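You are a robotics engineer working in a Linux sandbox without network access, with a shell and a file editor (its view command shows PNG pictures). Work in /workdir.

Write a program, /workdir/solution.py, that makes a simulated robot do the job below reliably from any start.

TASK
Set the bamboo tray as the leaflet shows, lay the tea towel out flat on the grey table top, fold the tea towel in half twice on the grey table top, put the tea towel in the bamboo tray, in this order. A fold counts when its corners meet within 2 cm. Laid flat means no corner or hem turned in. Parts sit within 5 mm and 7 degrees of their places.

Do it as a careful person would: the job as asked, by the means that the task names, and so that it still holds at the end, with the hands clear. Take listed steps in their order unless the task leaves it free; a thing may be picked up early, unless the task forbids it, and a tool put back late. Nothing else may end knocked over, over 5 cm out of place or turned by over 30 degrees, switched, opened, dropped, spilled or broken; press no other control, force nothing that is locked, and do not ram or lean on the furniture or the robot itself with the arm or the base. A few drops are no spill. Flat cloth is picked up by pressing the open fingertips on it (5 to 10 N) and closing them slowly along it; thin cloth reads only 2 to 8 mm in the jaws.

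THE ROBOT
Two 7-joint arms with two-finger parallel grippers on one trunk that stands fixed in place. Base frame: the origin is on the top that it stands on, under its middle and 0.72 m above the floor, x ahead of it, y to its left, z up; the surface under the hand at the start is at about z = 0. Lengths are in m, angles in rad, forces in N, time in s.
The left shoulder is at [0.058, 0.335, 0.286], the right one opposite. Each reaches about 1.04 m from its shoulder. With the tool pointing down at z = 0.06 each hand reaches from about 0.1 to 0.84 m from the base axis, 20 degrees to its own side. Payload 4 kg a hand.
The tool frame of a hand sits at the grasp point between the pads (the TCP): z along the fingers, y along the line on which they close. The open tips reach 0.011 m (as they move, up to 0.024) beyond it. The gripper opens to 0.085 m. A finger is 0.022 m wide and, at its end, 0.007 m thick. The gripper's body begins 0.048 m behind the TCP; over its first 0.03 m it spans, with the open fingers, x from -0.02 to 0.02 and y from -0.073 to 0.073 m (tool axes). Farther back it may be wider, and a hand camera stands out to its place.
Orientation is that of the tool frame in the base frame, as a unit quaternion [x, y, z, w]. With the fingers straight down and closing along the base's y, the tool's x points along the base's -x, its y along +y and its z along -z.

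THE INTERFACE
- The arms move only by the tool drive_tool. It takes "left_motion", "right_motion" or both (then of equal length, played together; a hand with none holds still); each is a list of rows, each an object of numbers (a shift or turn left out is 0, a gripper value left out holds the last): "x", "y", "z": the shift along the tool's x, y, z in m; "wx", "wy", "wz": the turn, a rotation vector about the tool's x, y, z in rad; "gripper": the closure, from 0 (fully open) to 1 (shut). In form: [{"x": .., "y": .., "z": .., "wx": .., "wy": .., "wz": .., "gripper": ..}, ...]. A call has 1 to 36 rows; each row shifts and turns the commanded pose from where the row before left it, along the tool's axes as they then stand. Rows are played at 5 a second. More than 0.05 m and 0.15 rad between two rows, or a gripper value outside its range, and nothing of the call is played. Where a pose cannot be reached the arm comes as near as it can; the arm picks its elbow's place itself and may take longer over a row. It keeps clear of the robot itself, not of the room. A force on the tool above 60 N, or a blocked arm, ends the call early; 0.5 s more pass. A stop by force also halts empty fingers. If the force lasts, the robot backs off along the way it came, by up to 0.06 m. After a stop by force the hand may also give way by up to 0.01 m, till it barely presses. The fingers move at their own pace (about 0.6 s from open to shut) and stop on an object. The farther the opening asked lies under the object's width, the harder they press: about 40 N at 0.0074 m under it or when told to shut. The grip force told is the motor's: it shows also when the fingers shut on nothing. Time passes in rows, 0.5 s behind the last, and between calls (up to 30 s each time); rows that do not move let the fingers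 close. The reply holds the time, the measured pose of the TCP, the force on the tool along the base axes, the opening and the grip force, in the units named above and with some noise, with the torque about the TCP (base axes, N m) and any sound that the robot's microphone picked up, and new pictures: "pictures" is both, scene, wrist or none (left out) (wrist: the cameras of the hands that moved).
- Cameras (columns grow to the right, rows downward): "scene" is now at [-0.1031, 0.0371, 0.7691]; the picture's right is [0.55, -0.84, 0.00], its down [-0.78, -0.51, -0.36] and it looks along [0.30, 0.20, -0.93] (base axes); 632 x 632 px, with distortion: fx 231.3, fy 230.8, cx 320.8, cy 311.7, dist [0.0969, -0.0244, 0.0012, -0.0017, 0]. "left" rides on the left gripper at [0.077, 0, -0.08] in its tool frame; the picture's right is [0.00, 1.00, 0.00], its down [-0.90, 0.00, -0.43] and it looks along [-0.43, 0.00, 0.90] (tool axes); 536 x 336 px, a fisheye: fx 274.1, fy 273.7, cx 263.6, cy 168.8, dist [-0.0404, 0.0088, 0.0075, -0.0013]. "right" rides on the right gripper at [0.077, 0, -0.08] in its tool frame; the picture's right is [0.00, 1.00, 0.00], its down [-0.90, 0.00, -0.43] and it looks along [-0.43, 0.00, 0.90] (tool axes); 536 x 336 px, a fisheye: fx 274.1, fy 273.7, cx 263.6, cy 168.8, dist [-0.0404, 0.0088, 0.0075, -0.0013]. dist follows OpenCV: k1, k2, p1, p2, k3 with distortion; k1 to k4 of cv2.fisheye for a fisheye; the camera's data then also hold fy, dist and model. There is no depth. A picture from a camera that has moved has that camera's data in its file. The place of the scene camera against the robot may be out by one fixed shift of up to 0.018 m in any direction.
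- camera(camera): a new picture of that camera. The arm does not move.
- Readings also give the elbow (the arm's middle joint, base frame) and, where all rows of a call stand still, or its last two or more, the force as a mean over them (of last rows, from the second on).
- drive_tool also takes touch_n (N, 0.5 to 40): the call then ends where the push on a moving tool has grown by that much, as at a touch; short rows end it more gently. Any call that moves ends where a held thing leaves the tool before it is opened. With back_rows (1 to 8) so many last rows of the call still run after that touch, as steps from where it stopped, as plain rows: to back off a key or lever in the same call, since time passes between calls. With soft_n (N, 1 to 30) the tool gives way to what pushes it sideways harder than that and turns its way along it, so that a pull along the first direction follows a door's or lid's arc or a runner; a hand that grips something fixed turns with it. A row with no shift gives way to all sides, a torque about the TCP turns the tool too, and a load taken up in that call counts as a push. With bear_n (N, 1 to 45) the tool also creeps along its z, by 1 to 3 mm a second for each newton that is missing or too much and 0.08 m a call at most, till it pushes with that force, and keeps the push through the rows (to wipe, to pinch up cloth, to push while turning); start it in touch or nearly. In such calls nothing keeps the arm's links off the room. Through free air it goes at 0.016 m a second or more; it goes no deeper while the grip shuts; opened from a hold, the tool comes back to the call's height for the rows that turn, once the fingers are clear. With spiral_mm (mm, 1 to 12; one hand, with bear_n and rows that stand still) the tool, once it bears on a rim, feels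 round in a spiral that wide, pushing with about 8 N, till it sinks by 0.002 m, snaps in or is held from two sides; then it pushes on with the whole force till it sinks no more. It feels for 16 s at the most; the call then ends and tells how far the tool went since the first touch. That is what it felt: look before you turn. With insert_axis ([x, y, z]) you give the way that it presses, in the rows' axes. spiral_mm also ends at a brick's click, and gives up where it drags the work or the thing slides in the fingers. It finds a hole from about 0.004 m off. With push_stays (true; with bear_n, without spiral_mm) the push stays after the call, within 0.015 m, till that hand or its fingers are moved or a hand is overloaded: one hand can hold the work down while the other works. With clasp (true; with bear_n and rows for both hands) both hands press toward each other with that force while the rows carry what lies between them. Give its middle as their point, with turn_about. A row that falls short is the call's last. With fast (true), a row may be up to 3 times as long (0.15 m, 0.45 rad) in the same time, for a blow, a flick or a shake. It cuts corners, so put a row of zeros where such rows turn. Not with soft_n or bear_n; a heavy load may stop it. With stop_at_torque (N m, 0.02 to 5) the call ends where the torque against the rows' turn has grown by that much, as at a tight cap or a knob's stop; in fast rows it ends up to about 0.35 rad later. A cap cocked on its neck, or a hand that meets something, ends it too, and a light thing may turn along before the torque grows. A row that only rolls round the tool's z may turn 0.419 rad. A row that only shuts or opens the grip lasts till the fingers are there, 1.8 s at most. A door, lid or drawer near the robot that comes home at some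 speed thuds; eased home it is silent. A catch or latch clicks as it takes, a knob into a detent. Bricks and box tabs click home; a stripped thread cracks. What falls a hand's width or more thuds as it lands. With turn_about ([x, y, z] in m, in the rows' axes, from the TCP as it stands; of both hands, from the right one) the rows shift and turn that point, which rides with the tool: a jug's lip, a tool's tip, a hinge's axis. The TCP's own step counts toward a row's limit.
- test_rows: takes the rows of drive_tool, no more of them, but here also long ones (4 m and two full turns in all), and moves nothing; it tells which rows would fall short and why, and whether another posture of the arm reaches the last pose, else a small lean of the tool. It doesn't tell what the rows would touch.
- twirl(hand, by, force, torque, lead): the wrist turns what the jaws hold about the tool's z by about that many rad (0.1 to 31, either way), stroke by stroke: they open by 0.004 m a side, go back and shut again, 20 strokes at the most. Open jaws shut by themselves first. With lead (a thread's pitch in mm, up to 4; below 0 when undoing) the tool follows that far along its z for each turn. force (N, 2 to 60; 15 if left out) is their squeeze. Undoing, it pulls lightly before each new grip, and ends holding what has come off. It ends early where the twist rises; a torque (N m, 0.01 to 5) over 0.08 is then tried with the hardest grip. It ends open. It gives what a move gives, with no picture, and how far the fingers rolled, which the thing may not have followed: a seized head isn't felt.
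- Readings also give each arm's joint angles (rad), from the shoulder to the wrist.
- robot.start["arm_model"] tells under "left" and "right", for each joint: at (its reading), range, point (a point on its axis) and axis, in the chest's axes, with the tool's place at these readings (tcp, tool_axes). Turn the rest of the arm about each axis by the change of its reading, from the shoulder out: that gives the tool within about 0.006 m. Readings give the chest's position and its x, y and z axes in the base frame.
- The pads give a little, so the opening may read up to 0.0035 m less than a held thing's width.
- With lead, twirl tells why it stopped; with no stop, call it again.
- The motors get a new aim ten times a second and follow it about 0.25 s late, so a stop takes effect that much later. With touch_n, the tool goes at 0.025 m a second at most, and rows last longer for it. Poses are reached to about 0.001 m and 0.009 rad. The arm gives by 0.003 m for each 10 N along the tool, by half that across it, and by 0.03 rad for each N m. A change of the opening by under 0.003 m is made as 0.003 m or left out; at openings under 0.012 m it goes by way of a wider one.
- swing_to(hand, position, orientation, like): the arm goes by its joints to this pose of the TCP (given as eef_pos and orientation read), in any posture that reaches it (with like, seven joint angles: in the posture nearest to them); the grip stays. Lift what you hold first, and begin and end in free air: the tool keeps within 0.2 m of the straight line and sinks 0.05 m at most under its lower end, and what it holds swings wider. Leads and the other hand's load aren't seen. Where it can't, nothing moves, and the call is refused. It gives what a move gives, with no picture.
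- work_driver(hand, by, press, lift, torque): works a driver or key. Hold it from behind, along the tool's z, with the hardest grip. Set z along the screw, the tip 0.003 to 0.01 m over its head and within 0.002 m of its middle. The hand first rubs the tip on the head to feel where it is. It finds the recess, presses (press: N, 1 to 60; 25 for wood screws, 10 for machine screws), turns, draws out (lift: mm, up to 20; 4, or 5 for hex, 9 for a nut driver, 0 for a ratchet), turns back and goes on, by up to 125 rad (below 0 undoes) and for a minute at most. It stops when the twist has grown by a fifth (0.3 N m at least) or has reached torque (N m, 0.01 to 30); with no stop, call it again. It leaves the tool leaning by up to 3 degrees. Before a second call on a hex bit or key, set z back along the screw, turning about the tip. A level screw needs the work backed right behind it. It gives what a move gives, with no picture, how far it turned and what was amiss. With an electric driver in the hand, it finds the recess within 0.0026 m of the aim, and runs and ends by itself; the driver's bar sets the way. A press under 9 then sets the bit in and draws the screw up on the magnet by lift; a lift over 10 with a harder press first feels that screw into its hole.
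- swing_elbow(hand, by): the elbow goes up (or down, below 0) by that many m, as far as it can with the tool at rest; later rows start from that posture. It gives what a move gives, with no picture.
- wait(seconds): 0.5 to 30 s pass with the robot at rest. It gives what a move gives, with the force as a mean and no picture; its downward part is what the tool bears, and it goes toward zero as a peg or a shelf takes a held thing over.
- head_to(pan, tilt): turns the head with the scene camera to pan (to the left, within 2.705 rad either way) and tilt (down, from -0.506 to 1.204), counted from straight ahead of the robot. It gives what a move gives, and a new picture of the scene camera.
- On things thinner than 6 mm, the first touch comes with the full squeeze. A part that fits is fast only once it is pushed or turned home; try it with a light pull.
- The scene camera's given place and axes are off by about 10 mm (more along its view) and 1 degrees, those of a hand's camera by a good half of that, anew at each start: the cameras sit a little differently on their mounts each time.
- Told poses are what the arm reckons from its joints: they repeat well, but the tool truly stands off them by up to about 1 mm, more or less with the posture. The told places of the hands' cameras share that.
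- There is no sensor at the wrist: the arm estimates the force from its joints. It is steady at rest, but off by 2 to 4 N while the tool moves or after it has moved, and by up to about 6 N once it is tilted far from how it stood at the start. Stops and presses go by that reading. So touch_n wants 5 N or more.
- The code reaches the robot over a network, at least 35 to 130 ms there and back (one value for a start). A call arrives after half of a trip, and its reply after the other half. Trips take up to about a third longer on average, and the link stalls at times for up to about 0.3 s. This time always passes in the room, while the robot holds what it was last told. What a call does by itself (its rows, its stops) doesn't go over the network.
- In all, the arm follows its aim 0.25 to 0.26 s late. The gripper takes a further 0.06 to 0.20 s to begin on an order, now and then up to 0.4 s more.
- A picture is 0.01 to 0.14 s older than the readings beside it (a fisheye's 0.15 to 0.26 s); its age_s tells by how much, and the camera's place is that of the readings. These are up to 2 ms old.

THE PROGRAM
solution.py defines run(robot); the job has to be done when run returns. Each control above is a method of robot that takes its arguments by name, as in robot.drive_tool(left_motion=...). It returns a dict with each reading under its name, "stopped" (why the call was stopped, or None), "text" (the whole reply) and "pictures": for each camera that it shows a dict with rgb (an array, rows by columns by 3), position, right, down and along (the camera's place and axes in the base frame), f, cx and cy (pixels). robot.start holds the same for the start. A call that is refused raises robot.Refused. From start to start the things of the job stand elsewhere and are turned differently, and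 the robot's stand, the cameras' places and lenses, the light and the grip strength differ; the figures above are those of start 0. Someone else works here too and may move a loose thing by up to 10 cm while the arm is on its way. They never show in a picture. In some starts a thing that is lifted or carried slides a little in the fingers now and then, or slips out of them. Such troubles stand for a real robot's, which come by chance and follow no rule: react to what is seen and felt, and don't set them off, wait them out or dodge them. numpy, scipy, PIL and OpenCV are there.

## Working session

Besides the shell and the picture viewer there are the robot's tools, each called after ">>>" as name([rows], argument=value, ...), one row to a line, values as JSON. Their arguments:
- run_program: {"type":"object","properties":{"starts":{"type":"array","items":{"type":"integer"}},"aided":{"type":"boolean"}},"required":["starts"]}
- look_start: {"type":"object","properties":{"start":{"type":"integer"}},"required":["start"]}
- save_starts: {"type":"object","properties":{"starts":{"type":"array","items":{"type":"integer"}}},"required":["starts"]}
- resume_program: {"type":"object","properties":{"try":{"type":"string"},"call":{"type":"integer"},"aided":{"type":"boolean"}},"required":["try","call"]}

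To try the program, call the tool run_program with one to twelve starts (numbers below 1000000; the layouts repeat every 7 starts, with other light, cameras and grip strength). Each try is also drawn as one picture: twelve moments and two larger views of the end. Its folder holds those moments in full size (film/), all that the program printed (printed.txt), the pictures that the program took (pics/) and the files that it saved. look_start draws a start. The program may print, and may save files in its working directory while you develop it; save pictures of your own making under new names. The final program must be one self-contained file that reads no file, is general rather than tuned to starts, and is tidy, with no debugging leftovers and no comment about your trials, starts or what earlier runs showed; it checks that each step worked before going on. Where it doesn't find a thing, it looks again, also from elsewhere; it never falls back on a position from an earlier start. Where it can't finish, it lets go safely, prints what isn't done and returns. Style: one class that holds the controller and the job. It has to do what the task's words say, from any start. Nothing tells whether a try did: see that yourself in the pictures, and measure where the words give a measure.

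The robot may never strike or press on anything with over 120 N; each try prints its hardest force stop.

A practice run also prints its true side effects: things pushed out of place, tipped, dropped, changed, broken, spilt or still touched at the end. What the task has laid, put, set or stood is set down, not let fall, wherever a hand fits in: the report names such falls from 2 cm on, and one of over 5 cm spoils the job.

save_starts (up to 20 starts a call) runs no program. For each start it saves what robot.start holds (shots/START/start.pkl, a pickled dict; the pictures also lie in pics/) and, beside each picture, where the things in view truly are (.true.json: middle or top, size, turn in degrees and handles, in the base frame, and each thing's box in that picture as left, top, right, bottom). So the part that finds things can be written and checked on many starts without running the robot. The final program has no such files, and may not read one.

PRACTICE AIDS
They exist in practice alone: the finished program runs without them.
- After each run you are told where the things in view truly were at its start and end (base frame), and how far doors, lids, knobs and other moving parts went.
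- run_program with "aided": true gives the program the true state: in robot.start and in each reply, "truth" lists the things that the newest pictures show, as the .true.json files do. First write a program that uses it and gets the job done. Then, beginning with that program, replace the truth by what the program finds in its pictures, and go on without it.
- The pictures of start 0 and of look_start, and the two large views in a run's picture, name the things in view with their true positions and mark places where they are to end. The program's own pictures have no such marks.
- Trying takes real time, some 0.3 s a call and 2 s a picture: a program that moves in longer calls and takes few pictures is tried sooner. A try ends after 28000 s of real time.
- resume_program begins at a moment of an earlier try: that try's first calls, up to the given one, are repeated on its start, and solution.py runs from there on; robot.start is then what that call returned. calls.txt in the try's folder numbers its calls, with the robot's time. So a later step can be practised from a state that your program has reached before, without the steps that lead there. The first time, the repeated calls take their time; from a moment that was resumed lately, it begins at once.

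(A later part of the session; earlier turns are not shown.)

```bash
cd /workdir && ls && ls src dev && wc -l src/*.py && cat mk.sh
```

```text
__pycache__
dev
mk.sh
mkr.sh
pics
runs
shots
solution.py
src
start0
v
dev:
b1.py
b2.py
b3.py
b4.py
base.py
body.py
c1.py
c2.py
cal0.py
corn.py
crop.py
e1.py
e10.py
e11.py
e12.py
e13.py
e14.py
e15.py
e16.py
e17.py
e18.py
e19.py
e2.py
e20.py
e21.py
e22.py
e23.py
e24.py
e25.py
e26.py
e3.py
e4.py
e5.py
e6.py
e7.py
e8.py
e9.py
exp.py
fake.py
fl.sh
flat.py
full.py
geo.py
harness.py
hold.py
ins.py
job.py
k1.py
lat.py
lay.py
mkres.py
mont.py
n2.sh
notes.sh
off.py
pf.py
pt.py
raw.py
resumes.txt
seq.py
show.sh
src_0200
src_0510
st.py
t1.py
t10.py
t11.py
t2.py
t3.py
t4.py
t5.py
t6.py
t7.py
t8.py
t9.py
ts.py
tv.py
tz.py

src:
00_head.py
05_init.py
10_motion.py
20_camera.py
25_table.py
30_tray.py
35_rings.py
40_board.py
50_cloth.py
55_spread.py
60_fold.py
80_job.py
   19 src/00_head.py
   44 src/05_init.py
  178 src/10_motion.py
  114 src/20_camera.py
   51 src/25_table.py
   89 src/30_tray.py
  264 src/35_rings.py
   35 src/40_board.py
  165 src/50_cloth.py
  235 src/55_spread.py
  144 src/60_fold.py
   48 src/80_job.py
 1386 total
#!/bin/bash
# mk.sh [experiment.py]: builds solution.py from src (with the dev harness if an experiment is given)
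cd /workdir
cat src/[0-8]*.py > dev/job.py
if [ -n "$1" ]; then cat dev/job.py dev/harness.py "$1" > solution.py; else cat dev/job.py src/9*.py > solution.py; fi
python3 -m py_compile solution.py && date
```

```bash
cd /workdir && cat src/00_head.py src/05_init.py src/10_motion.py src/20_camera.py
```

```text
"""Sets a tea tasting tray as its leaflet shows, then spreads, folds and stows the tea towel.

A pose is [x, y, z, yaw, lean_x, lean_y] in the base frame: the fingers point down, the hand's
camera stands out toward yaw, and the fingertips are tipped along the lean vector (rad).
"""
from itertools import combinations

import cv2
import numpy as np
from scipy import ndimage
from scipy.optimize import least_squares
from scipy.sparse.csgraph import connected_components
from scipy.spatial.transform import Rotation

UP = np.array([0.0, 0.0, 1.0])
HANDS = ("left", "right")


class TeaTrayJob:
    WRIST = 0.31

    # The tray in its own axes: half sides, heights, and the wells from the largest to the smallest.
    TRAY = np.array([0.13, 0.16])
    RIM, BLOCK, FLOOR = 0.024, 0.018, 0.006
    WELLS = np.array([[-0.0931, 0.1155], [-0.0143, 0.1155], [0.0534, 0.1155], [0.1063, 0.1155]])
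    WELL_RADII = (0.0288, 0.0208, 0.0167, 0.0116)
    RECESS = np.array([0.0, -0.041])
    BOARD = np.array([0.115, 0.075])

    # The parts in the leaflet's order. A part is known by the circles (rings) that it shows at the
    # height rim; it is gripped with the fingertips depth below its top, and ends with its foot at seat.
    PARTS = {
        "cup": dict(height=0.062, rim=0.062, rings=(0.0283, 0.024), grip=0.055, depth=0.03, well=0, seat=0.006),
        "infuser": dict(height=0.052, rim=0.052, rings=(0.029, 0.0272), grip=0.058, depth=0.013, well=0, seat=0.026,
                        into="cup"),
        "lid": dict(height=0.029, rim=0.011, rings=(0.0293,), grip=0.0156, depth=0.014, well=0, seat=0.071,
                    into="infuser"),
        "bowl": dict(height=0.042, rim=0.042, rings=(0.029, 0.026), grip=0.0565, depth=0.018, well=1, seat=0.006,
                     tint=(-1.0, 2.0, -1.0)),
        "jar": dict(height=0.052, rim=0.051, rings=(0.015,), grip=0.031, depth=0.026, well=2, seat=0.006),
        "timer": dict(height=0.072, rim=0.072, rings=(0.0108,), grip=0.022, depth=0.028, well=3, seat=0.006,
                      tint=(-0.5, 0.0, 0.5)),
    }

    # The towel's stripes cross in a lattice of this pitch and count; maps of it have this pixel.
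    PITCH, LATTICE, PIXEL = 0.04, (9, 7), 0.002
    # The opening for a pinch, the least span of a grip on a long hem, and how far an end is drawn over the table's edge.
    PINCH, LONG_SPAN, OVERHANG = 0.038, 0.285, 0.02
    ACROSS, ASIDE, VIA = 0.035, 0.022, True

    def __init__(self, robot):
        self.robot = robot
        self.state = robot.start
        self.arms = robot.start["arm_model"]
        self.mounts = {camera: np.zeros(6) for camera in HANDS + ("scene",)}
        self.edge = None
        self.tray = None
        self.board = None
        self.loose = {}
        self.placed = []
        self.held = []
        self.random = np.random.default_rng(0)

    # ------------------------------------------------------------------ geometry

    @staticmethod
    def wrap(angle):
        return (angle + np.pi) % (2 * np.pi) - np.pi

    @staticmethod
    def heading(angle):
        return np.stack([np.cos(angle), np.sin(angle)], -1)

    @staticmethod
    def bearing(vector):
        return np.arctan2(vector[..., 1], vector[..., 0])

    @staticmethod
    def turned(points, angle):
        c, s = np.cos(angle), np.sin(angle)
        return np.asarray(points, float) @ np.array([[c, s], [-s, c]])

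    @staticmethod
    def lifted(points, z):
        points = np.asarray(points, float)
        return np.concatenate([points, np.broadcast_to(z, points.shape[:-1])[..., None]], -1)

    @staticmethod
    def pose(xy, z, yaw, lean=(0.0, 0.0)):
        return np.array([xy[0], xy[1], z, yaw, lean[0], lean[1]], float)

    @staticmethod
    def raised(pose, by):
        return pose + [0, 0, by, 0, 0, 0]

    @staticmethod
    def tool_axes(pose):
        c, s = np.cos(pose[3]), np.sin(pose[3])
        upright = np.array([[c, s, 0], [s, -c, 0], [0, 0, -1]])
        return Rotation.from_rotvec([pose[5], -pose[4], 0]).as_matrix() @ upright

    @staticmethod
    def tip_reach(width):
        """How far the fingertips stand out beyond the TCP at this opening."""
        return 0.024 - 0.013 * (width / 0.085) ** 2.6

    # ------------------------------------------------------------------ arms

    def here(self, hand):
        axes = Rotation.from_quat(self.state[hand + "_orientation"]).as_matrix()
        lean = axes[:2, 2] / np.sinc(np.arccos(np.clip(-axes[2, 2], -1, 1)) / np.pi)
        upright = Rotation.from_rotvec([-lean[1], lean[0], 0]).as_matrix() @ axes
        return np.r_[self.state[hand + "_eef_pos"], self.bearing(upright[:, 0]), lean]

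    def width(self, hand):
        return self.state[hand + "_width"]

    def foot(self, hand):
        """Where the arm stands on the table."""
        return np.add(self.arms[hand]["point"][0], self.state["chest position"])[:2]

    def outward(self, hand, pose):
        """The bearing of the wrist from the arm's foot."""
        return self.bearing(pose[:2] - self.WRIST * self.tool_axes(pose)[:2, 2] - self.foot(hand))

    def forward_kinematics(self, hand, joints):
        arm = self.arms[hand]
        turn, shift = np.eye(3), np.array(self.state["chest position"], float)
        points, axes = [], []
        for point, axis, rest, angle in zip(arm["point"], arm["axis"], arm["at"], joints):
            points.append(turn @ point + shift)
            axes.append(turn @ axis)
            turn = turn @ cv2.Rodrigues(np.multiply(axis, angle - rest))[0]
            shift = points[-1] - turn @ point
        return turn @ arm["tcp"] + shift, turn @ np.transpose(arm["tool_axes"]), np.array(points), np.array(axes)

    def posture(self, hand, pose):
        """Joint angles that reach the pose with the elbow up, or None."""
        sense, out = self.arms[hand]["axis"][0][2], self.outward(hand, pose)
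        joints = np.array([sense * out, 0.6, 0, 1.5, 0, 1.0, sense * self.wrap(pose[3] - out)])
        low, high = np.transpose(self.arms[hand]["range"])
        wanted = self.tool_axes(pose)
        for _ in range(30):
            tcp, tool, points, axes = self.forward_kinematics(hand, joints)
            error = np.r_[pose[:3] - tcp, 0.3 * Rotation.from_matrix(wanted @ tool.T).as_rotvec()]
            if np.linalg.norm(error) < 1e-3:
                return joints
            jacobian = np.vstack([np.cross(axes, tcp - points).T, 0.3 * axes.T])
            jacobian[:, 2] = 0
            joints += jacobian.T @ np.linalg.solve(jacobian @ jacobian.T + 1e-3 * np.eye(6), error)
            joints = np.clip(joints, low + 0.03, high - 0.03)
        return None

    def reachable(self, hand, pose, level=False):
        """The pose, leaned as little as the arm needs to reach it; if level, both fingertips stay equally high."""
        away = self.heading(self.bearing(pose[:2] - self.foot(hand)))
        if np.linalg.norm(pose[:2] - self.foot(hand)) < 0.35:
            away = -away
        if level:
            away = self.heading(pose[3]) * np.sign(away @ self.heading(pose[3]))
        for lean in np.arange(0, 0.3 if level else 1.1, 0.04):
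            leaned = pose + np.r_[0, 0, 0, 0, lean * away]
            if self.posture(hand, leaned) is not None:
                return leaned
        return pose

    def unwound(self, hand, poses):
        """The present pose and the given ones, with yaws that keep the last joint off its stops."""
        path = [self.here(hand)]
        out = self.outward(hand, path[0])
        joint = self.arms[hand]["axis"][0][2] * self.state[hand + "_joint angles"][6]
        twist = joint + self.wrap(path[0][3] - out - joint)
        for pose in poses:
            new_out = self.outward(hand, pose)
            new_twist = self.wrap(pose[3] - new_out)
            path.append(np.r_[pose[:3], path[-1][3] + new_twist - twist + self.wrap(new_out - out), pose[4:]])
            out, twist = new_out, new_twist

    def drive(self, rows, **options):
        """Plays rows for one hand or both; False if the robot stopped early."""
        for first in range(0, len(next(iter(rows.values()))), 36):
            motion = {hand + "_motion": part[first:first + 36] for hand, part in rows.items()}
            self.state = self.robot.drive_tool(**motion, **options)
            if self.state["stopped"]:
                return False
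        return True

    def follow(self, ways, step=0.04, opening=None, gradually=False, **options):
        """Takes each hand in ways through its poses, in step with the other, by at most step a row."""
        paths = {hand: self.unwound(hand, poses) for hand, poses in ways.items()}
        legs = np.diff(list(paths.values()), axis=1)
        needed = np.maximum(np.linalg.norm(legs[..., :3], axis=-1) / step,
                            np.linalg.norm(legs[..., 3:], axis=-1) / min(0.13, 4 * step))
        counts = np.maximum(1, np.ceil(needed.max(0))).astype(int)
        rows = {}
        for hand, path in paths.items():
            poses = [path[0]]
            for start, end, count in zip(path, path[1:], counts):
                poses.extend(np.linspace(start, end, count + 1)[1:])
            rows[hand] = []
            for start, end in zip(poses, poses[1:]):
                axes = self.tool_axes(start)
                turn = Rotation.from_matrix(axes.T @ self.tool_axes(end)).as_rotvec()
                values = np.r_[axes.T @ (end - start)[:3], turn].tolist()
                rows[hand].append(dict(zip(("x", "y", "z", "wx", "wy", "wz"), values)))
            if opening is not None:
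                widths = np.linspace(self.width(hand), opening, len(poses) if gradually else 2)[1:]
                for row, width in zip(rows[hand], widths):
                    row["gripper"] = self.closure(width)
        return self.drive(rows, **options)

    def move(self, hand, *poses, **options):
        return self.follow({hand: poses}, **options)

    def miss(self, hand, pose):
        return np.linalg.norm(self.here(hand)[:3] - pose[:3])

    def swing(self, hand, pose):
        """Goes to a pose in free air by the joints, which also brings the elbow up."""
        joints = self.posture(hand, pose)
        if joints is None:
            return False
        try:
            self.state = self.robot.swing_to(
                hand=hand, position=pose[:3].tolist(), like=joints.tolist(),
                orientation=Rotation.from_matrix(self.tool_axes(pose)).as_quat().tolist())
        except self.robot.Refused:
            return False
        return self.miss(hand, pose) < 0.01

    @staticmethod
    def closure(opening):
        return float(np.clip(1 - opening / 0.085, 0, 1))

    def set_opening(self, hands, opening, rows=1):
        """Opens or shuts the fingers, the more slowly the more rows it is spread over."""
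        motion = {hand: [{"gripper": self.closure(width)}
                         for width in np.linspace(self.width(hand), opening, rows + 1)[1:]] for hand in hands}
        self.drive(motion)


    # ------------------------------------------------------------------ cameras

    def look(self, camera):
        """A picture taken once the arms have settled."""
        self.state = self.robot.wait(seconds=0.5)
        view = dict(self.robot.camera(camera=camera)["pictures"][camera], camera=camera)
        if camera in HANDS:
            view.update(pose=self.here(camera), width=self.width(camera))
        return view

    def viewpoint(self, hand, target, distance, yaw):
        """A pose within reach from which the hand's camera has the target in the middle of its free view."""
        away = self.heading(self.bearing(target[:2] - self.foot(hand)))
        if np.linalg.norm(target[:2] - self.foot(hand)) < 0.35:
            away = -away
        for tip in np.arange(0, 1.1, 0.06):
            pose = self.pose(target, 0, yaw, tip * away)
            pose[:3] = target - self.tool_axes(pose) @ [0.05 - 0.25 * distance, 0, distance]
            if self.posture(hand, pose) is not None:
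                break
        return pose

    def look_at(self, hand, target, distance, yaw):
        self.move(hand, self.viewpoint(hand, target, distance, yaw))
        return self.look(hand)

    def camera_frame(self, view, mount=None):
        mount = self.mounts[view["camera"]] if mount is None else mount
        axes = np.column_stack([view["right"], view["down"], view["along"]])
        return view["position"] + axes @ mount[:3], axes @ cv2.Rodrigues(mount[3:])[0]

    def project(self, view, points):
        position, axes = self.camera_frame(view)
        x, y, z = np.moveaxis((points - position) @ axes, -1, 0)
        k = view["dist"]
        if view["model"] == "fisheye":
            radius = np.hypot(x, y) + 1e-9
            angle = np.arctan2(radius, z)
            scale = angle * np.polyval([k[3], k[2], k[1], k[0], 1], angle ** 2) / radius
            a, b, outside = x * scale, y * scale, angle > 1.08
        else:
            x, y = x / np.maximum(z, 0.01), y / np.maximum(z, 0.01)
            square = x * x + y * y
            scale = np.polyval([k[4], k[1], k[0], 1], square)
            a = x * scale + 2 * k[2] * x * y + k[3] * (square + 2 * x * x)
            b = y * scale + 2 * k[3] * x * y + k[2] * (square + 2 * y * y)
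            outside = square > 3.5
        pixels = np.stack([view["f"] * a + view["cx"], view["fy"] * b + view["cy"]], -1)
        return np.where(outside[..., None], -99.0, pixels)

    def unhidden(self, view):
        """The picture as floats, blank (NaN) where the camera's own fingers stand in it."""
        picture = view["rgb"].astype(np.float32)
        if view["camera"] in HANDS:
            gap, tip = view["width"] / 2, self.tip_reach(view["width"])
            links = [(0.0125, gap - 0.001, gap + 0.009, tip + 0.001), (0.0125, gap - 0.001, gap + 0.016, tip - 0.038),
                     (0.021, 0.7 * gap - 0.008, 0.6 * gap + 0.042, -0.042), (0.021, 0, 0.07, -0.056)]
            hidden = np.zeros(picture.shape[:2], np.uint8)
            for side in (-1, 1):
                for pair in zip(links, links[1:]):
                    box = np.array([[x, side * y, z] for half, *ys, z in pair for x in (-half, half) for y in ys])
                    pixels = self.project(view, view["pose"][:3] + box @ self.tool_axes(view["pose"]).T)
                    cv2.fillConvexPoly(hidden, cv2.convexHull(pixels[pixels[:, 0] > -99].astype(np.int32)), 1)
            picture[hidden > 0] = np.nan
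        return picture

    def sample(self, view, points):
        """The colours that the picture shows at a two-dimensional array of points; NaN where it shows none."""
        pixels = self.project(view, points).astype(np.float32)
        return cv2.remap(self.unhidden(view), pixels, None, cv2.INTER_LINEAR, borderValue=(np.nan,) * 3)

    @staticmethod
    def grid(centre, half, pitch):
        """Points round the centre, with x growing along the columns and y along the rows."""
        steps = np.arange(-round(half / pitch), round(half / pitch) + 1) * pitch
        return np.stack(np.meshgrid(steps, steps), -1) + centre[:2]

    @staticmethod
    def brightness(colours):
        return colours.mean(-1) / (np.nansum(colours) / (np.isfinite(colours).sum() + 1) + 1)

    @staticmethod
    def warmth(colours):
        return (colours[..., 0] - colours[..., 2]) / (colours.sum(-1) + 20)

    def edge_points(self, view, shade, points, normals, reach):
        """Where the shade rises most steeply along each normal, and whether that is a clear edge."""
        steps = np.linspace(-reach, reach, 41)
        normals = self.lifted(normals, 0)
        profiles = shade(self.sample(view, points[:, None] + steps[:, None] * normals[:, None]))
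        slopes = ndimage.gaussian_filter1d(profiles, max(1, 0.016 / reach), axis=1, order=1, mode="nearest")
        seen = np.isfinite(slopes).all(1)
        slopes = np.nan_to_num(slopes)
        best = slopes[:, 1:-1].argmax(1) + 1
        before, peak, after = (slopes[np.arange(len(points)), best + k] for k in (-1, 0, 1))
        shifts = steps[best] + np.clip((before - after) / (2 * (before - 2 * peak + after) - 1e-9), -1, 1) * reach / 20
        return points + shifts[:, None] * normals, seen & (peak > 0.001) & (peak > before) & (peak > after)

    @staticmethod
    def outlines(mask):
        return cv2.findContours(mask.astype(np.uint8), cv2.RETR_EXTERNAL, cv2.CHAIN_APPROX_NONE)[0]

    def best_rectangle(self, mask, points, size):
        """Middle and turn (x, y, yaw) of the patch in the mask that is a rectangle of these half sides, or None."""
        best, least = None, 0.022
        for outline in self.outlines(ndimage.binary_opening(mask, iterations=2)):
            corners = points[outline[:, 0, 1], outline[:, 0, 0]].astype(np.float32)
            middle, sides, turn = cv2.minAreaRect(corners)
            for halves, quarter in ((sides, 0), (sides[::-1], 90)):
                error = np.abs(np.divide(halves, 2) - size).max()
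                if error < least and cv2.contourArea(corners) > 0.55 * sides[0] * sides[1]:
                    best, least = np.r_[middle, np.radians(turn + quarter)], error
        return best
```

```bash
cd /workdir && cat src/50_cloth.py
```

```text
    # ------------------------------------------------------------------ seeing the towel

    def towel_map(self, view, centre, half, z=0.003):
        """The table round the centre from above: its points, their redness and their brightness."""
        points = self.grid(centre, half, self.PIXEL)
        colours = np.log((self.sample(view, self.lifted(points, z)) + 10) / (self.table_colour(view) + 10))
        red = ndimage.gaussian_filter(np.minimum(colours @ [1, -2.5, 1.5], colours @ [1, -1, 0]), 0.8)
        smooth = ndimage.gaussian_filter(np.nan_to_num(red), 1)
        peaks = (smooth == ndimage.maximum_filter(smooth, 9)) & (smooth > 0.3)
        if peaks.sum() < 3:
            return None
        level = np.percentile(red[peaks & np.isfinite(red)], 70)
        weights = np.maximum(smooth - 0.45 * level, 0)
        sums = [ndimage.uniform_filter(weights * part, 7) for part in (points[..., 0], points[..., 1], 1)]
        peaks &= smooth > 0.55 * level
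        towel = dict(points=points, red=red, light=colours[..., 0],
                     dots=np.column_stack([part[peaks] / sums[2][peaks] for part in sums[:2]]))
        self.trace_stripes(towel)
        towel["lattice"] = self.lattice(towel)
        return towel

    def map_values(self, towel, layer, points):
        columns, rows = np.moveaxis((points - towel["points"][0, 0]) / self.PIXEL, -1, 0)
        return ndimage.map_coordinates(towel[layer], [rows, columns], order=1, cval=np.nan)

    def trace_stripes(self, towel):
        """Adds to the map the four stripes of each crossing, which of them end at a hem, and the towel's area."""
        dots, radii = towel["dots"], np.arange(0.0, 0.062, 0.001)
        fan = self.heading(np.radians(np.arange(0, 360, 4)))
        rays = self.map_values(towel, "red", dots[:, None, None] + fan[:, None] * radii[:, None])
        lines = np.nan_to_num(rays[..., 10:30]).clip(0, 0.2).sum(-1).reshape(-1, 2, 45).sum(1)
        first = lines.argmax(1)
        across = first[:, None] + np.arange(16, 30)
        second = first + 16 + np.take_along_axis(lines, across % 45, 1).argmax(1)
        picks = np.column_stack([first, second, first + 45, second + 45]) % 90
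        ways, rays = fan[picks], np.take_along_axis(rays, picks[..., None], 1)
        limit = max(0.03, 0.5 * np.percentile(np.nan_to_num(rays[..., 20]), 65))
        lengths = radii[np.argmax(~(rays > limit) | (radii == radii[-1]), -1)]

        ends = dots[:, None] + ways * lengths[..., None]
        patch = self.grid(np.zeros(2), 0.008, 0.004).reshape(-1, 2)
        beyond = self.map_values(towel, "red", (ends + 0.016 * ways)[:, :, None] + patch).max(-1)
        free = (lengths > 0.007) & (lengths < 0.033) & (beyond < 1.2 * limit)
        owners, outward = np.nonzero(free)[0], ways[free]
        offsets = dots[owners] - dots[owners, None]
        beside = (np.abs(np.linalg.norm(offsets, axis=-1) - self.PITCH) < 0.01) & (outward @ outward.T > 0.85) \
            & (np.abs((offsets * outward).sum(-1)) < 0.016) & (np.abs(lengths[free] - lengths[free][:, None]) < 0.008)
        hems = np.full(free.shape, -1)
        hems[free] = connected_components(beside, directed=False)[1]

        near = np.linalg.norm(towel["points"][:, :, None] - dots, axis=-1).min(-1) < 0.06
        stripes = ndimage.binary_opening(near & (towel["red"] > limit))
        apart = ndimage.distance_transform_edt(~stripes) * self.PIXEL > 0.025
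        area = ndimage.binary_fill_holes(ndimage.distance_transform_edt(~apart) * self.PIXEL > 0.025)
        towel.update(ways=ways, lengths=lengths, hems=hems, stripes=stripes, area=area)

    def hem_points(self, towel, inset, aside):
        """For each stripe that ends at a hem: a point inset from it, the way out, and the hem's number.

        Fourth comes how many stripes show on both hems of the corner that the stripe is next to, if any;
        there the point lies aside from the other hem.
        """
        hems = towel["hems"]
        counts = np.bincount(hems.ravel() + 1)[hems + 1] * (hems >= 0)
        dots, arms = np.nonzero(counts > 1)
        ahead, beside = (towel["ways"] * ((counts > 1) * (towel["lengths"] - by))[..., None] for by in (inset, aside))
        points = towel["dots"][dots] + ahead[dots, arms] + beside[dots, arms - 1] + beside[dots, arms - 3]
        corners = np.minimum(counts[dots, arms], np.maximum(counts[dots, arms - 1], counts[dots, arms - 3]))
        return points, towel["ways"][dots, arms], hems[dots, arms], corners

    def rim_points(self, towel):
        """Points a little inside the towel's outline."""
        outline = max(self.outlines(ndimage.binary_erosion(towel["area"], iterations=6)), key=len, default=None)
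        return np.zeros((0, 2)) if outline is None else towel["points"][outline[::5, 0, 1], outline[::5, 0, 0]]

    def towel_axes(self, towel):
        """Unit vectors along the stripes: the first near the table edge's direction, the second pointing inward."""
        turns = np.exp(4j * (self.bearing(towel["ways"]) - self.edge[0]))
        return self.heading(self.edge[0] + np.angle(turns.sum()) / 4 + np.array([0, np.pi / 2]))

    def lattice(self, towel):
        """The top layer's crossings as an array, in their order along the towel's axes; NaN where one doesn't show."""
        dots, axes = towel["dots"], self.towel_axes(towel)
        drooping = self.on_table(dots)[:, 1] < 0.002
        queue = [np.linalg.norm(dots - dots.mean(0), axis=1).argmin()]
        cells = {queue[0]: (0, 0)}
        for dot in queue:
            for step in ((1, 0), (0, 1), (-1, 0), (0, -1)):
                way = step @ axes + towel["ways"][dot, np.argmax(towel["ways"][dot] @ (step @ axes))]
                gaps = np.linalg.norm(dots - dots[dot] - self.PITCH * way / np.linalg.norm(way), axis=1)
                if gaps.min() < 0.009 and gaps.argmin() not in cells and not drooping[gaps.argmin()]:
                    cells[gaps.argmin()] = np.add(cells[dot], step)
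                    queue.append(gaps.argmin())
        cells = np.array(list(cells.values()))
        lattice = np.full((*np.ptp(cells, axis=0) + 1, 2), np.nan)
        lattice[tuple((cells - cells.min(0)).T)] = dots[queue]
        return lattice

    def lattice_point(self, lattice, cell):
        """Where the cloth lies at these lattice coordinates, going by the crossings near them."""
        cells = np.argwhere(np.isfinite(lattice[..., 0]))
        weights = 1 / (0.5 + np.linalg.norm(cells - cell, axis=1)[:, None]) ** 2
        terms = np.column_stack([np.ones(len(cells)), cells - cell])
        return np.linalg.lstsq(terms * weights, lattice[tuple(cells.T)] * weights, rcond=None)[0][0]

    def stripe_ends(self, towel, axis, end):
        """How far the stripes run on beyond the lattice's low (0) or high (1) end of this axis, in any layer."""
        rows = np.moveaxis(towel["lattice"], axis, 0)[::1 - 2 * end]
        outer, inner = (np.array([self.lattice_point(rows, (row, k)) for k in range(rows.shape[1])]) for row in (0, 1))
        ways, radii = self.heading(self.bearing(outer - inner))[:, None], np.arange(0, 0.07, 0.001)
        rays = np.max([self.map_values(towel, "red", outer[:, None] + ways * radii[:, None] + self.turned(ways, np.pi / 2) * aside)
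                       for aside in np.linspace(-0.012, 0.012, 7)], axis=0)
        red = rays > 0.5 * np.nanmedian(self.map_values(towel, "red", (outer + inner) / 2))
        return radii[np.argmin(ndimage.grey_closing(red, (1, 7)) & (radii < radii[-1]), 1)]

    def margins(self, towel):
        """How far the hems lie beyond the outer crossings: for each of the towel's axes, backward and forward."""
        return np.array([[np.median(self.stripe_ends(towel, axis, end)) for end in (0, 1)] for axis in (0, 1)])

    def towel_corners(self, towel, margins):
        """The corners of the top layer, indexed by the low (0) or high (1) end of each of the towel's axes."""
        lattice = towel["lattice"]
        cells = margins / self.PITCH * [-1, 1] + np.outer(np.subtract(lattice.shape[:2], 1), [0, 1])
        return np.array([[self.lattice_point(lattice, (x, y)) for y in cells[1]] for x in cells[0]])

    def lies_open(self, towel):
        """Whether nearly all crossings show in their lattice."""
        shown = np.isfinite(towel["lattice"][..., 0])
        return sorted(shown.shape) == sorted(self.LATTICE) and shown.sum() >= shown.size - 2

    def turned_in(self, towel):
        """How much is missing from the open towel's hems or corners where that is most."""
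        margins = self.margins(towel)
        missing = [margins[axis, end] - self.stripe_ends(towel, axis, end).min() for axis, end in np.ndindex(2, 2)]
        missing += list(self.PITCH - margins.sum(1))
        corners, steps = self.towel_corners(towel, margins).reshape(4, 2), np.arange(-0.012, 0.03, 0.001)
        for corner, inward in zip(corners, np.array([[1, 1], [1, -1], [-1, 1], [-1, -1]]) @ self.towel_axes(towel)):
            line = corner + np.outer(steps, inward)
            light, red = (self.map_values(towel, layer, line) for layer in ("light", "red"))
            missing.append(steps[np.argmax((light > light[:4].mean() + 0.08) | (red > 0.15) | (steps == steps[-1]))])
        self.note('missing',np.array(missing)*1e3)
        return max(missing)

    def towel_bounds(self, towel):
        """The towel's axes, and the least and the greatest coordinates along them that any layer reaches."""
        axes = self.towel_axes(towel)
        return axes, *np.percentile(towel["points"][towel["stripes"]] @ axes.T, (0.2, 99.8), axis=0)

    def outer_corner(self, towel, ends):
        """The corner of the outline round all layers, at the low (0) or high (1) end of each of the towel's axes."""
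        ways = self.towel_axes(towel) * (2 * np.array(ends) - 1)[:, None]
        places = towel["points"][towel["stripes"]] @ ways.T
        near = np.linalg.norm(places - places[places.sum(1).argmax()], axis=1) < 0.06
        return np.percentile(places[near], 99, axis=0) @ ways

    def is_folded(self, towel, size, corners):
        """Whether the folded towel has this size, and its layers meet at these corners (ends: top layer's margins)."""
        if towel is None or min(towel["lattice"].shape[:2]) < 3:
            return False
        _, low, high = self.towel_bounds(towel)
        gaps = [self.stripe_ends(towel, axis, ends[axis])[-ends[1 - axis]] - margins[axis]
                for ends, margins in corners.items() for axis in (0, 1)]
        self.note('folded', (high - low - size) * 1e3, np.array(gaps) * 1e3, towel['lattice'].shape)
        return np.abs(high - low - size).max() < 0.024 and np.abs(gaps).max() < 0.02
```

```bash
cd /workdir && cat src/55_spread.py
```

```text
    # ------------------------------------------------------------------ spreading the towel

    def park(self, *hands):
        """Takes the hands up and out of the way."""
        spots = {"left": self.over(0.68, 0.34, 0.33), "right": self.over(-0.08, -0.26, 0.3, -60)}
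        ways = {}
        for hand in hands:
            pose = self.here(hand)
            ways[hand] = [self.reachable(hand, self.pose(pose, max(pose[2], 0.2), pose[3], pose[4:])), spots[hand]]
        self.follow(ways, opening=0.085)
        for hand in hands:
            if abs(self.state[hand + "_joint angles"][2]) > 0.9:
                self.swing(hand, spots[hand])

    def see_towel(self):
        """The map of the free part of the table, or None if the towel doesn't show there."""
        middle = self.spot(0.31, 0.2)
        if self.on_table(self.here("left"))[0] < 0.6 or self.here("left")[2] < 0.3:
            self.park("left")
        self.rise("right", 0.15)
        self.move("right", self.viewpoint("right", self.lifted(middle, 0), 0.36, self.edge[0]), opening=0.085)
        return self.towel_map(self.look("right"), middle, 0.34)

    def can_pinch(self, hand, point, yaw):
        pose = self.reachable(hand, self.pose(point, 0.024, yaw), level=True)
        points = self.hand_points(pose, self.PINCH)
        off_board = np.abs(self.turned(points[points[:, 2] < 0.01, :2] - self.board[:2], -self.board[2])) > self.BOARD + 0.005
        return off_board.any(1).all() and self.clearance(points) > 0.006 and self.posture(hand, pose) is not None

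    def pinch(self, poses, opening):
        """Presses the open fingertips on the cloth and closes them slowly along it; False if a hand has none."""
        def at(*heights):
            return {hand: [self.reachable(hand, self.pose(pose, z, pose[3]), level=z < 0.1) for z in heights]
                    for hand, pose in poses.items()}

        self.follow(at(0.2, 0.07, 0.038), opening=opening)
        self.follow(at(self.tip_reach(opening) + 0.004), step=0.004, touch_n=5)
        self.drive({hand: [{}] * 3 + self.finger_rows(opening, 0) + [{}] for hand in poses}, bear_n=8)
        self.follow({hand: [self.raised(self.here(hand), 0.008)] for hand in poses})
        if all(self.has_cloth(hand) for hand in poses):
            return True
        self.unpinch(list(poses))
        return False

    def finger_rows(self, start, end):
        """Rows that take the fingers slowly from one opening to another."""
        return [{"gripper": self.closure(width)} for width in np.linspace(start, end, 1 + round(abs(end - start) / 0.0095))[1:]]

    def unpinch(self, hands):
        """Sets the shut fingertips down and opens them while they press, which draws the pinched cloth flat again."""
        starts = {hand: self.here(hand) for hand in hands}
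        self.follow({hand: [self.pose(pose, 0.028, pose[3], pose[4:])] for hand, pose in starts.items()}, step=0.005)
        self.drive({hand: [{}] * 3 + self.finger_rows(0, 0.05) + [{}] for hand in hands}, bear_n=6)
        self.follow({hand: [self.raised(pose, 0.04)] for hand, pose in starts.items()}, step=0.02)

    def has_cloth(self, hand):
        return 0.0012 < self.width(hand) < 0.03

    def let_go(self, hands, opening=0.04):
        """Opens the fingers a little and draws them back along their length."""
        self.set_opening(hands, opening, rows=2)
        self.follow({hand: [self.here(hand) - np.r_[0.05 * self.tool_axes(self.here(hand))[:, 2], 0, 0, 0]]
                     for hand in hands}, step=0.02)

    def comb_out(self, hands, forward):
        """Lets go of a hem just above the table; the rear fingers brush its pinched parts forward and press them flat."""
        starts = {hand: self.here(hand) for hand in hands}
        tips = {hand: pose[:2] + self.tip_reach(0) * self.tool_axes(pose)[:2, 2] for hand, pose in starts.items()}

        def at(ahead, more=0.0):
            return {hand: [self.reachable(hand, self.pose(tips[hand] + ahead * forward, pose[2] + more, pose[3]), level=True)]
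                    for hand, pose in starts.items()}

        self.set_opening(hands, 0.03, rows=3)
        self.follow(at(0.032), step=0.01)
        self.drive({hand: [{}] * 6 for hand in hands}, bear_n=8)
        self.follow(at(0.032, 0.05), step=0.02)

    def trail(self, hand):
        """Draws the towel that hangs from one hand over the table's edge and across the free table."""
        pose = self.here(hand)
        way = [(0.15, -0.08, 0.44), (0.06, -0.1, 0.3), (0.15, 0.02, 0.2), (0.31, 0.2, 0.1), (0.44, 0.36, 0.04)]
        if not self.VIA:
            way = [(0.15, 0.02, 0.41), (0.18, 0.05, 0.36), (0.31, 0.21, 0.2), (0.44, 0.36, 0.04)]
        way = [self.pose(pose, max(pose[2], 0.3), pose[3], pose[4:])] + [self.over(*place, -37) for place in way]
        self.move(hand, *(self.reachable(hand, pose, level=pose[2] < 0.1) for pose in way), step=0.03)
        self.unpinch([hand])

    def search_towel(self):
        """The map of the towel, wherever it lies on the table."""
        self.park("right")
        self.rise("left", 0.25)
        for along, inward in ((0.89, 0.4), (0.85, 0.15), (0.6, 0.25), (0.85, 0.6), (0.3, 0.3), (0.1, 0.3)):
            target = self.spot(along, inward)
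            towel = self.towel_map(self.look_at("left", self.lifted(target, 0), 0.27, self.edge[0]), target, 0.3)
            if towel is not None and len(towel["dots"]) > 5:
                return towel
        raise RuntimeError("the tea towel was not found")

    def draw_out(self, towel, held):
        """Takes the towel by its plainest corner, or else far from where it was held, and trails it across the table."""
        middle = towel["dots"].mean(0)
        tips, (points, _, _, corners) = self.hem_points(towel, 0, 0)[0], self.hem_points(towel, 0.028, 0.028)
        grips = [(0.1 * corner, point, tip - point) for tip, point, corner in zip(tips, points, corners) if corner > 2]
        grips += [(0.5 * min(np.linalg.norm(point - place) for place in held or [middle]), point, point - middle)
                  for point in self.rim_points(towel)]
        for _, point, way in sorted(grips, key=lambda grip: -grip[0] - 0.02 * self.random.random()):
            yaw = self.bearing(way) - np.pi / 2
            yaw += np.pi * (abs(self.wrap(yaw - self.bearing(point - self.foot("left")))) > 2.7)
            if self.can_pinch("left", point, yaw):
                break
        else:
            raise RuntimeError("the tea towel lies out of reach")
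        self.note('draw',self.on_table(point))
        self.park("right")
        if self.pinch({"left": self.pose(point, 0, yaw)}, self.PINCH):
            along, inward = self.on_table(middle)
            way = [self.pose(point, 0.1, yaw), self.pose((point + middle) / 2, 0.3, yaw)]
            if along > 0.5:
                way += [self.over(along - 0.02, inward - 0.05, 0.48, -37), self.over(along - 0.07, 0.18, 0.49, -37)]
            self.move("left", *(self.reachable("left", pose) for pose in way + [self.over(0.35, 0.11, 0.49, -37)]))
            self.trail("left")

    def pair(self, middle, z, direction, span, skew):
        """Poses for both hands on a line through the middle, the left one toward the direction, cameras inward."""
        half = span / 2 * self.heading(direction)
        return {"left": self.reachable("left", self.pose(middle + half, z, direction + np.pi + skew), level=z < 0.1),
                "right": self.reachable("right", self.pose(middle - half, z, direction + skew), level=z < 0.1)}

    def follow_pairs(self, *pairs, **options):
        return self.follow({hand: [pair[hand] for pair in pairs] for hand in HANDS}, **options)

    def choose_grips(self, options):
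        """Of the options (score, two points, way out of the hem) the best that both hands can pinch, or None."""
        slant = self.edge[0] + np.pi / 4
        for score, first, second, way in sorted(options, key=lambda option: -option[0])[:60]:
            middle, span = (first + second) / 2, np.linalg.norm(first - second)
            direction, skew = slant + self.wrap(2 * (self.bearing(first - second) - slant)) / 2, 0.45 * (span < 0.225)
            if span > 0.15 and np.all(np.abs(self.on_table([first, second]) - [0.285, 0.225]) < 0.22) and all(
                    self.can_pinch(hand, pose[:2], pose[3])
                    for hand, pose in self.pair(middle, 0.024, direction, span, skew).items()):
                self.note('grips',score,self.on_table(middle),np.degrees(direction-self.edge[0]),span)
                return middle, direction, span, skew, 1 if way @ self.heading(direction + np.pi / 2) >= 0 else -1
        return None

    def hem_grips(self, towel, least):
        """Grips at the ends of the longest stretch of one hem, best at its corners; None if none scores the least."""
        options = []
        for (first, way, hem, corner), (second, _, other_hem, other_corner) in combinations(
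                zip(*self.hem_points(towel, self.ACROSS, self.ASIDE)), 2):
            score = np.linalg.norm(first - second) + 0.08 * (corner > 1) + 0.08 * (other_corner > 1)
            if hem == other_hem and score > least:
                options.append((score + 0.03 * self.random.random(), first, second, way))
        return self.choose_grips(options)

    def diagonal_grips(self, towel):
        """Grips at two opposite corners, or None unless the towel's outline is long enough to reach from one to the other."""
        options = [(np.linalg.norm(first - second), first, second, np.zeros(2))
                   for first, second in combinations(self.rim_points(towel), 2)]
        return self.choose_grips([option for option in options if option[0] > 0.33])

    def lay_out(self, middle, direction, span, skew, sense):
        """Lifts the towel with both hands, pulls it taut between them and lays it down, the same side up, behind them."""
        if not self.pinch(self.pair(middle, 0.024, direction, span, skew), self.PINCH):
            return
        centre, slant = self.spot(0.29, 0.2), self.edge[0] + np.pi / 4
        self.follow_pairs(self.pair(middle, 0.12, direction, span, skew),
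                          self.pair((middle + centre) / 2, 0.28, (direction + slant) / 2, span, skew),
                          self.pair(centre, 0.38, slant, span, skew))
        if all(self.has_cloth(hand) for hand in HANDS):
            self.follow_pairs(self.pair(centre, 0.38, slant, 0.44, skew), step=0.002, touch_n=5)
        span = np.linalg.norm(self.here("left")[:2] - self.here("right")[:2]) - 0.006
        self.note('span',span,self.width('left'),self.width('right'))
        if span > 0.345:
            direction, sense, reach, drop = slant, 1, 0, 0.25
        elif span + 2 * self.ASIDE > 0.31:
            direction, reach, drop = self.edge[0] + np.pi / 2, 0.14 - self.ACROSS, 0.29 - self.ACROSS
        else:
            direction, reach, drop = self.edge[0], 0.18 + 0.006 * sense - self.ACROSS, 0.37 - self.ACROSS
        forward = sense * self.heading(direction + np.pi / 2)
        if all(self.has_cloth(hand) for hand in HANDS):
            way = [(-drop, drop + 0.04), (-0.9 * drop, drop + 0.01), (-0.7 * drop, 0.85 * drop), (-0.3 * drop, 0.4 * drop),
                   (0.012, 0.05), (0, 0.036)]
            self.follow_pairs(*(self.pair(centre + (reach + ahead) * forward, z, direction, span, skew) for ahead, z in way),
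                              step=0.03)
        if self.both_hold():
            self.unpinch(HANDS)

    def both_hold(self):
        """Whether both hands still hold the towel, down at the table; if not, the one that does lays it down."""
        holders = [hand for hand in HANDS if self.has_cloth(hand)]
        if len(holders) == 2 and self.here("left")[2] < 0.05:
            return True
        idle = [hand for hand in HANDS if hand not in holders[:1]]
        self.let_go(idle)
        self.park(*idle)
        for hand in holders[:1]:
            self.trail(hand)
        return False

    def lies_ready(self, towel):
        """Whether the towel lies open on the free table, with its long sides across the table's edge."""
        if towel is None or not self.lies_open(towel):
            return False
        along, inward = self.on_table(self.towel_corners(towel, self.margins(towel))).T
        self.note('ready',along,inward)
        return 0.108 < along.min() < along.max() < 0.49 and 0.0 < inward.min() < inward.max() < 0.43 \
            and np.ptp(inward) > np.ptp(along) + 0.04

    def open_up(self, towel, lays):
        """Does the next move toward opening the towel after so many lays since it was trailed; gives the new count."""
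        grips = None
        if towel is not None and len(towel["dots"]) > 5 and lays < 8:
            grips = self.hem_grips(towel, min(0.2 + 0.03 * lays, 0.32))
            if grips is None and lays == 0:
                grips = self.diagonal_grips(towel)
        elif lays < 8:
            towel = self.search_towel()
        if grips is None:
            self.draw_out(towel, self.held)
        else:
            self.lay_out(*grips)
        self.held = [self.here(hand)[:2] for hand in HANDS if self.here(hand)[2] < 0.15]
        return 0 if grips is None else lays + 1

    def spread_towel(self):
        """Picks the towel up and lays it down till it lies flat; gives its map."""
        lays = 0
        for attempt in range(30):
            towel = self.see_towel()
            if self.lies_ready(towel) and self.turned_in(towel) < 0.011 + 0.0003 * attempt:
                return towel
            lays = self.open_up(towel, lays)
        raise RuntimeError("the tea towel could not be laid flat")
```

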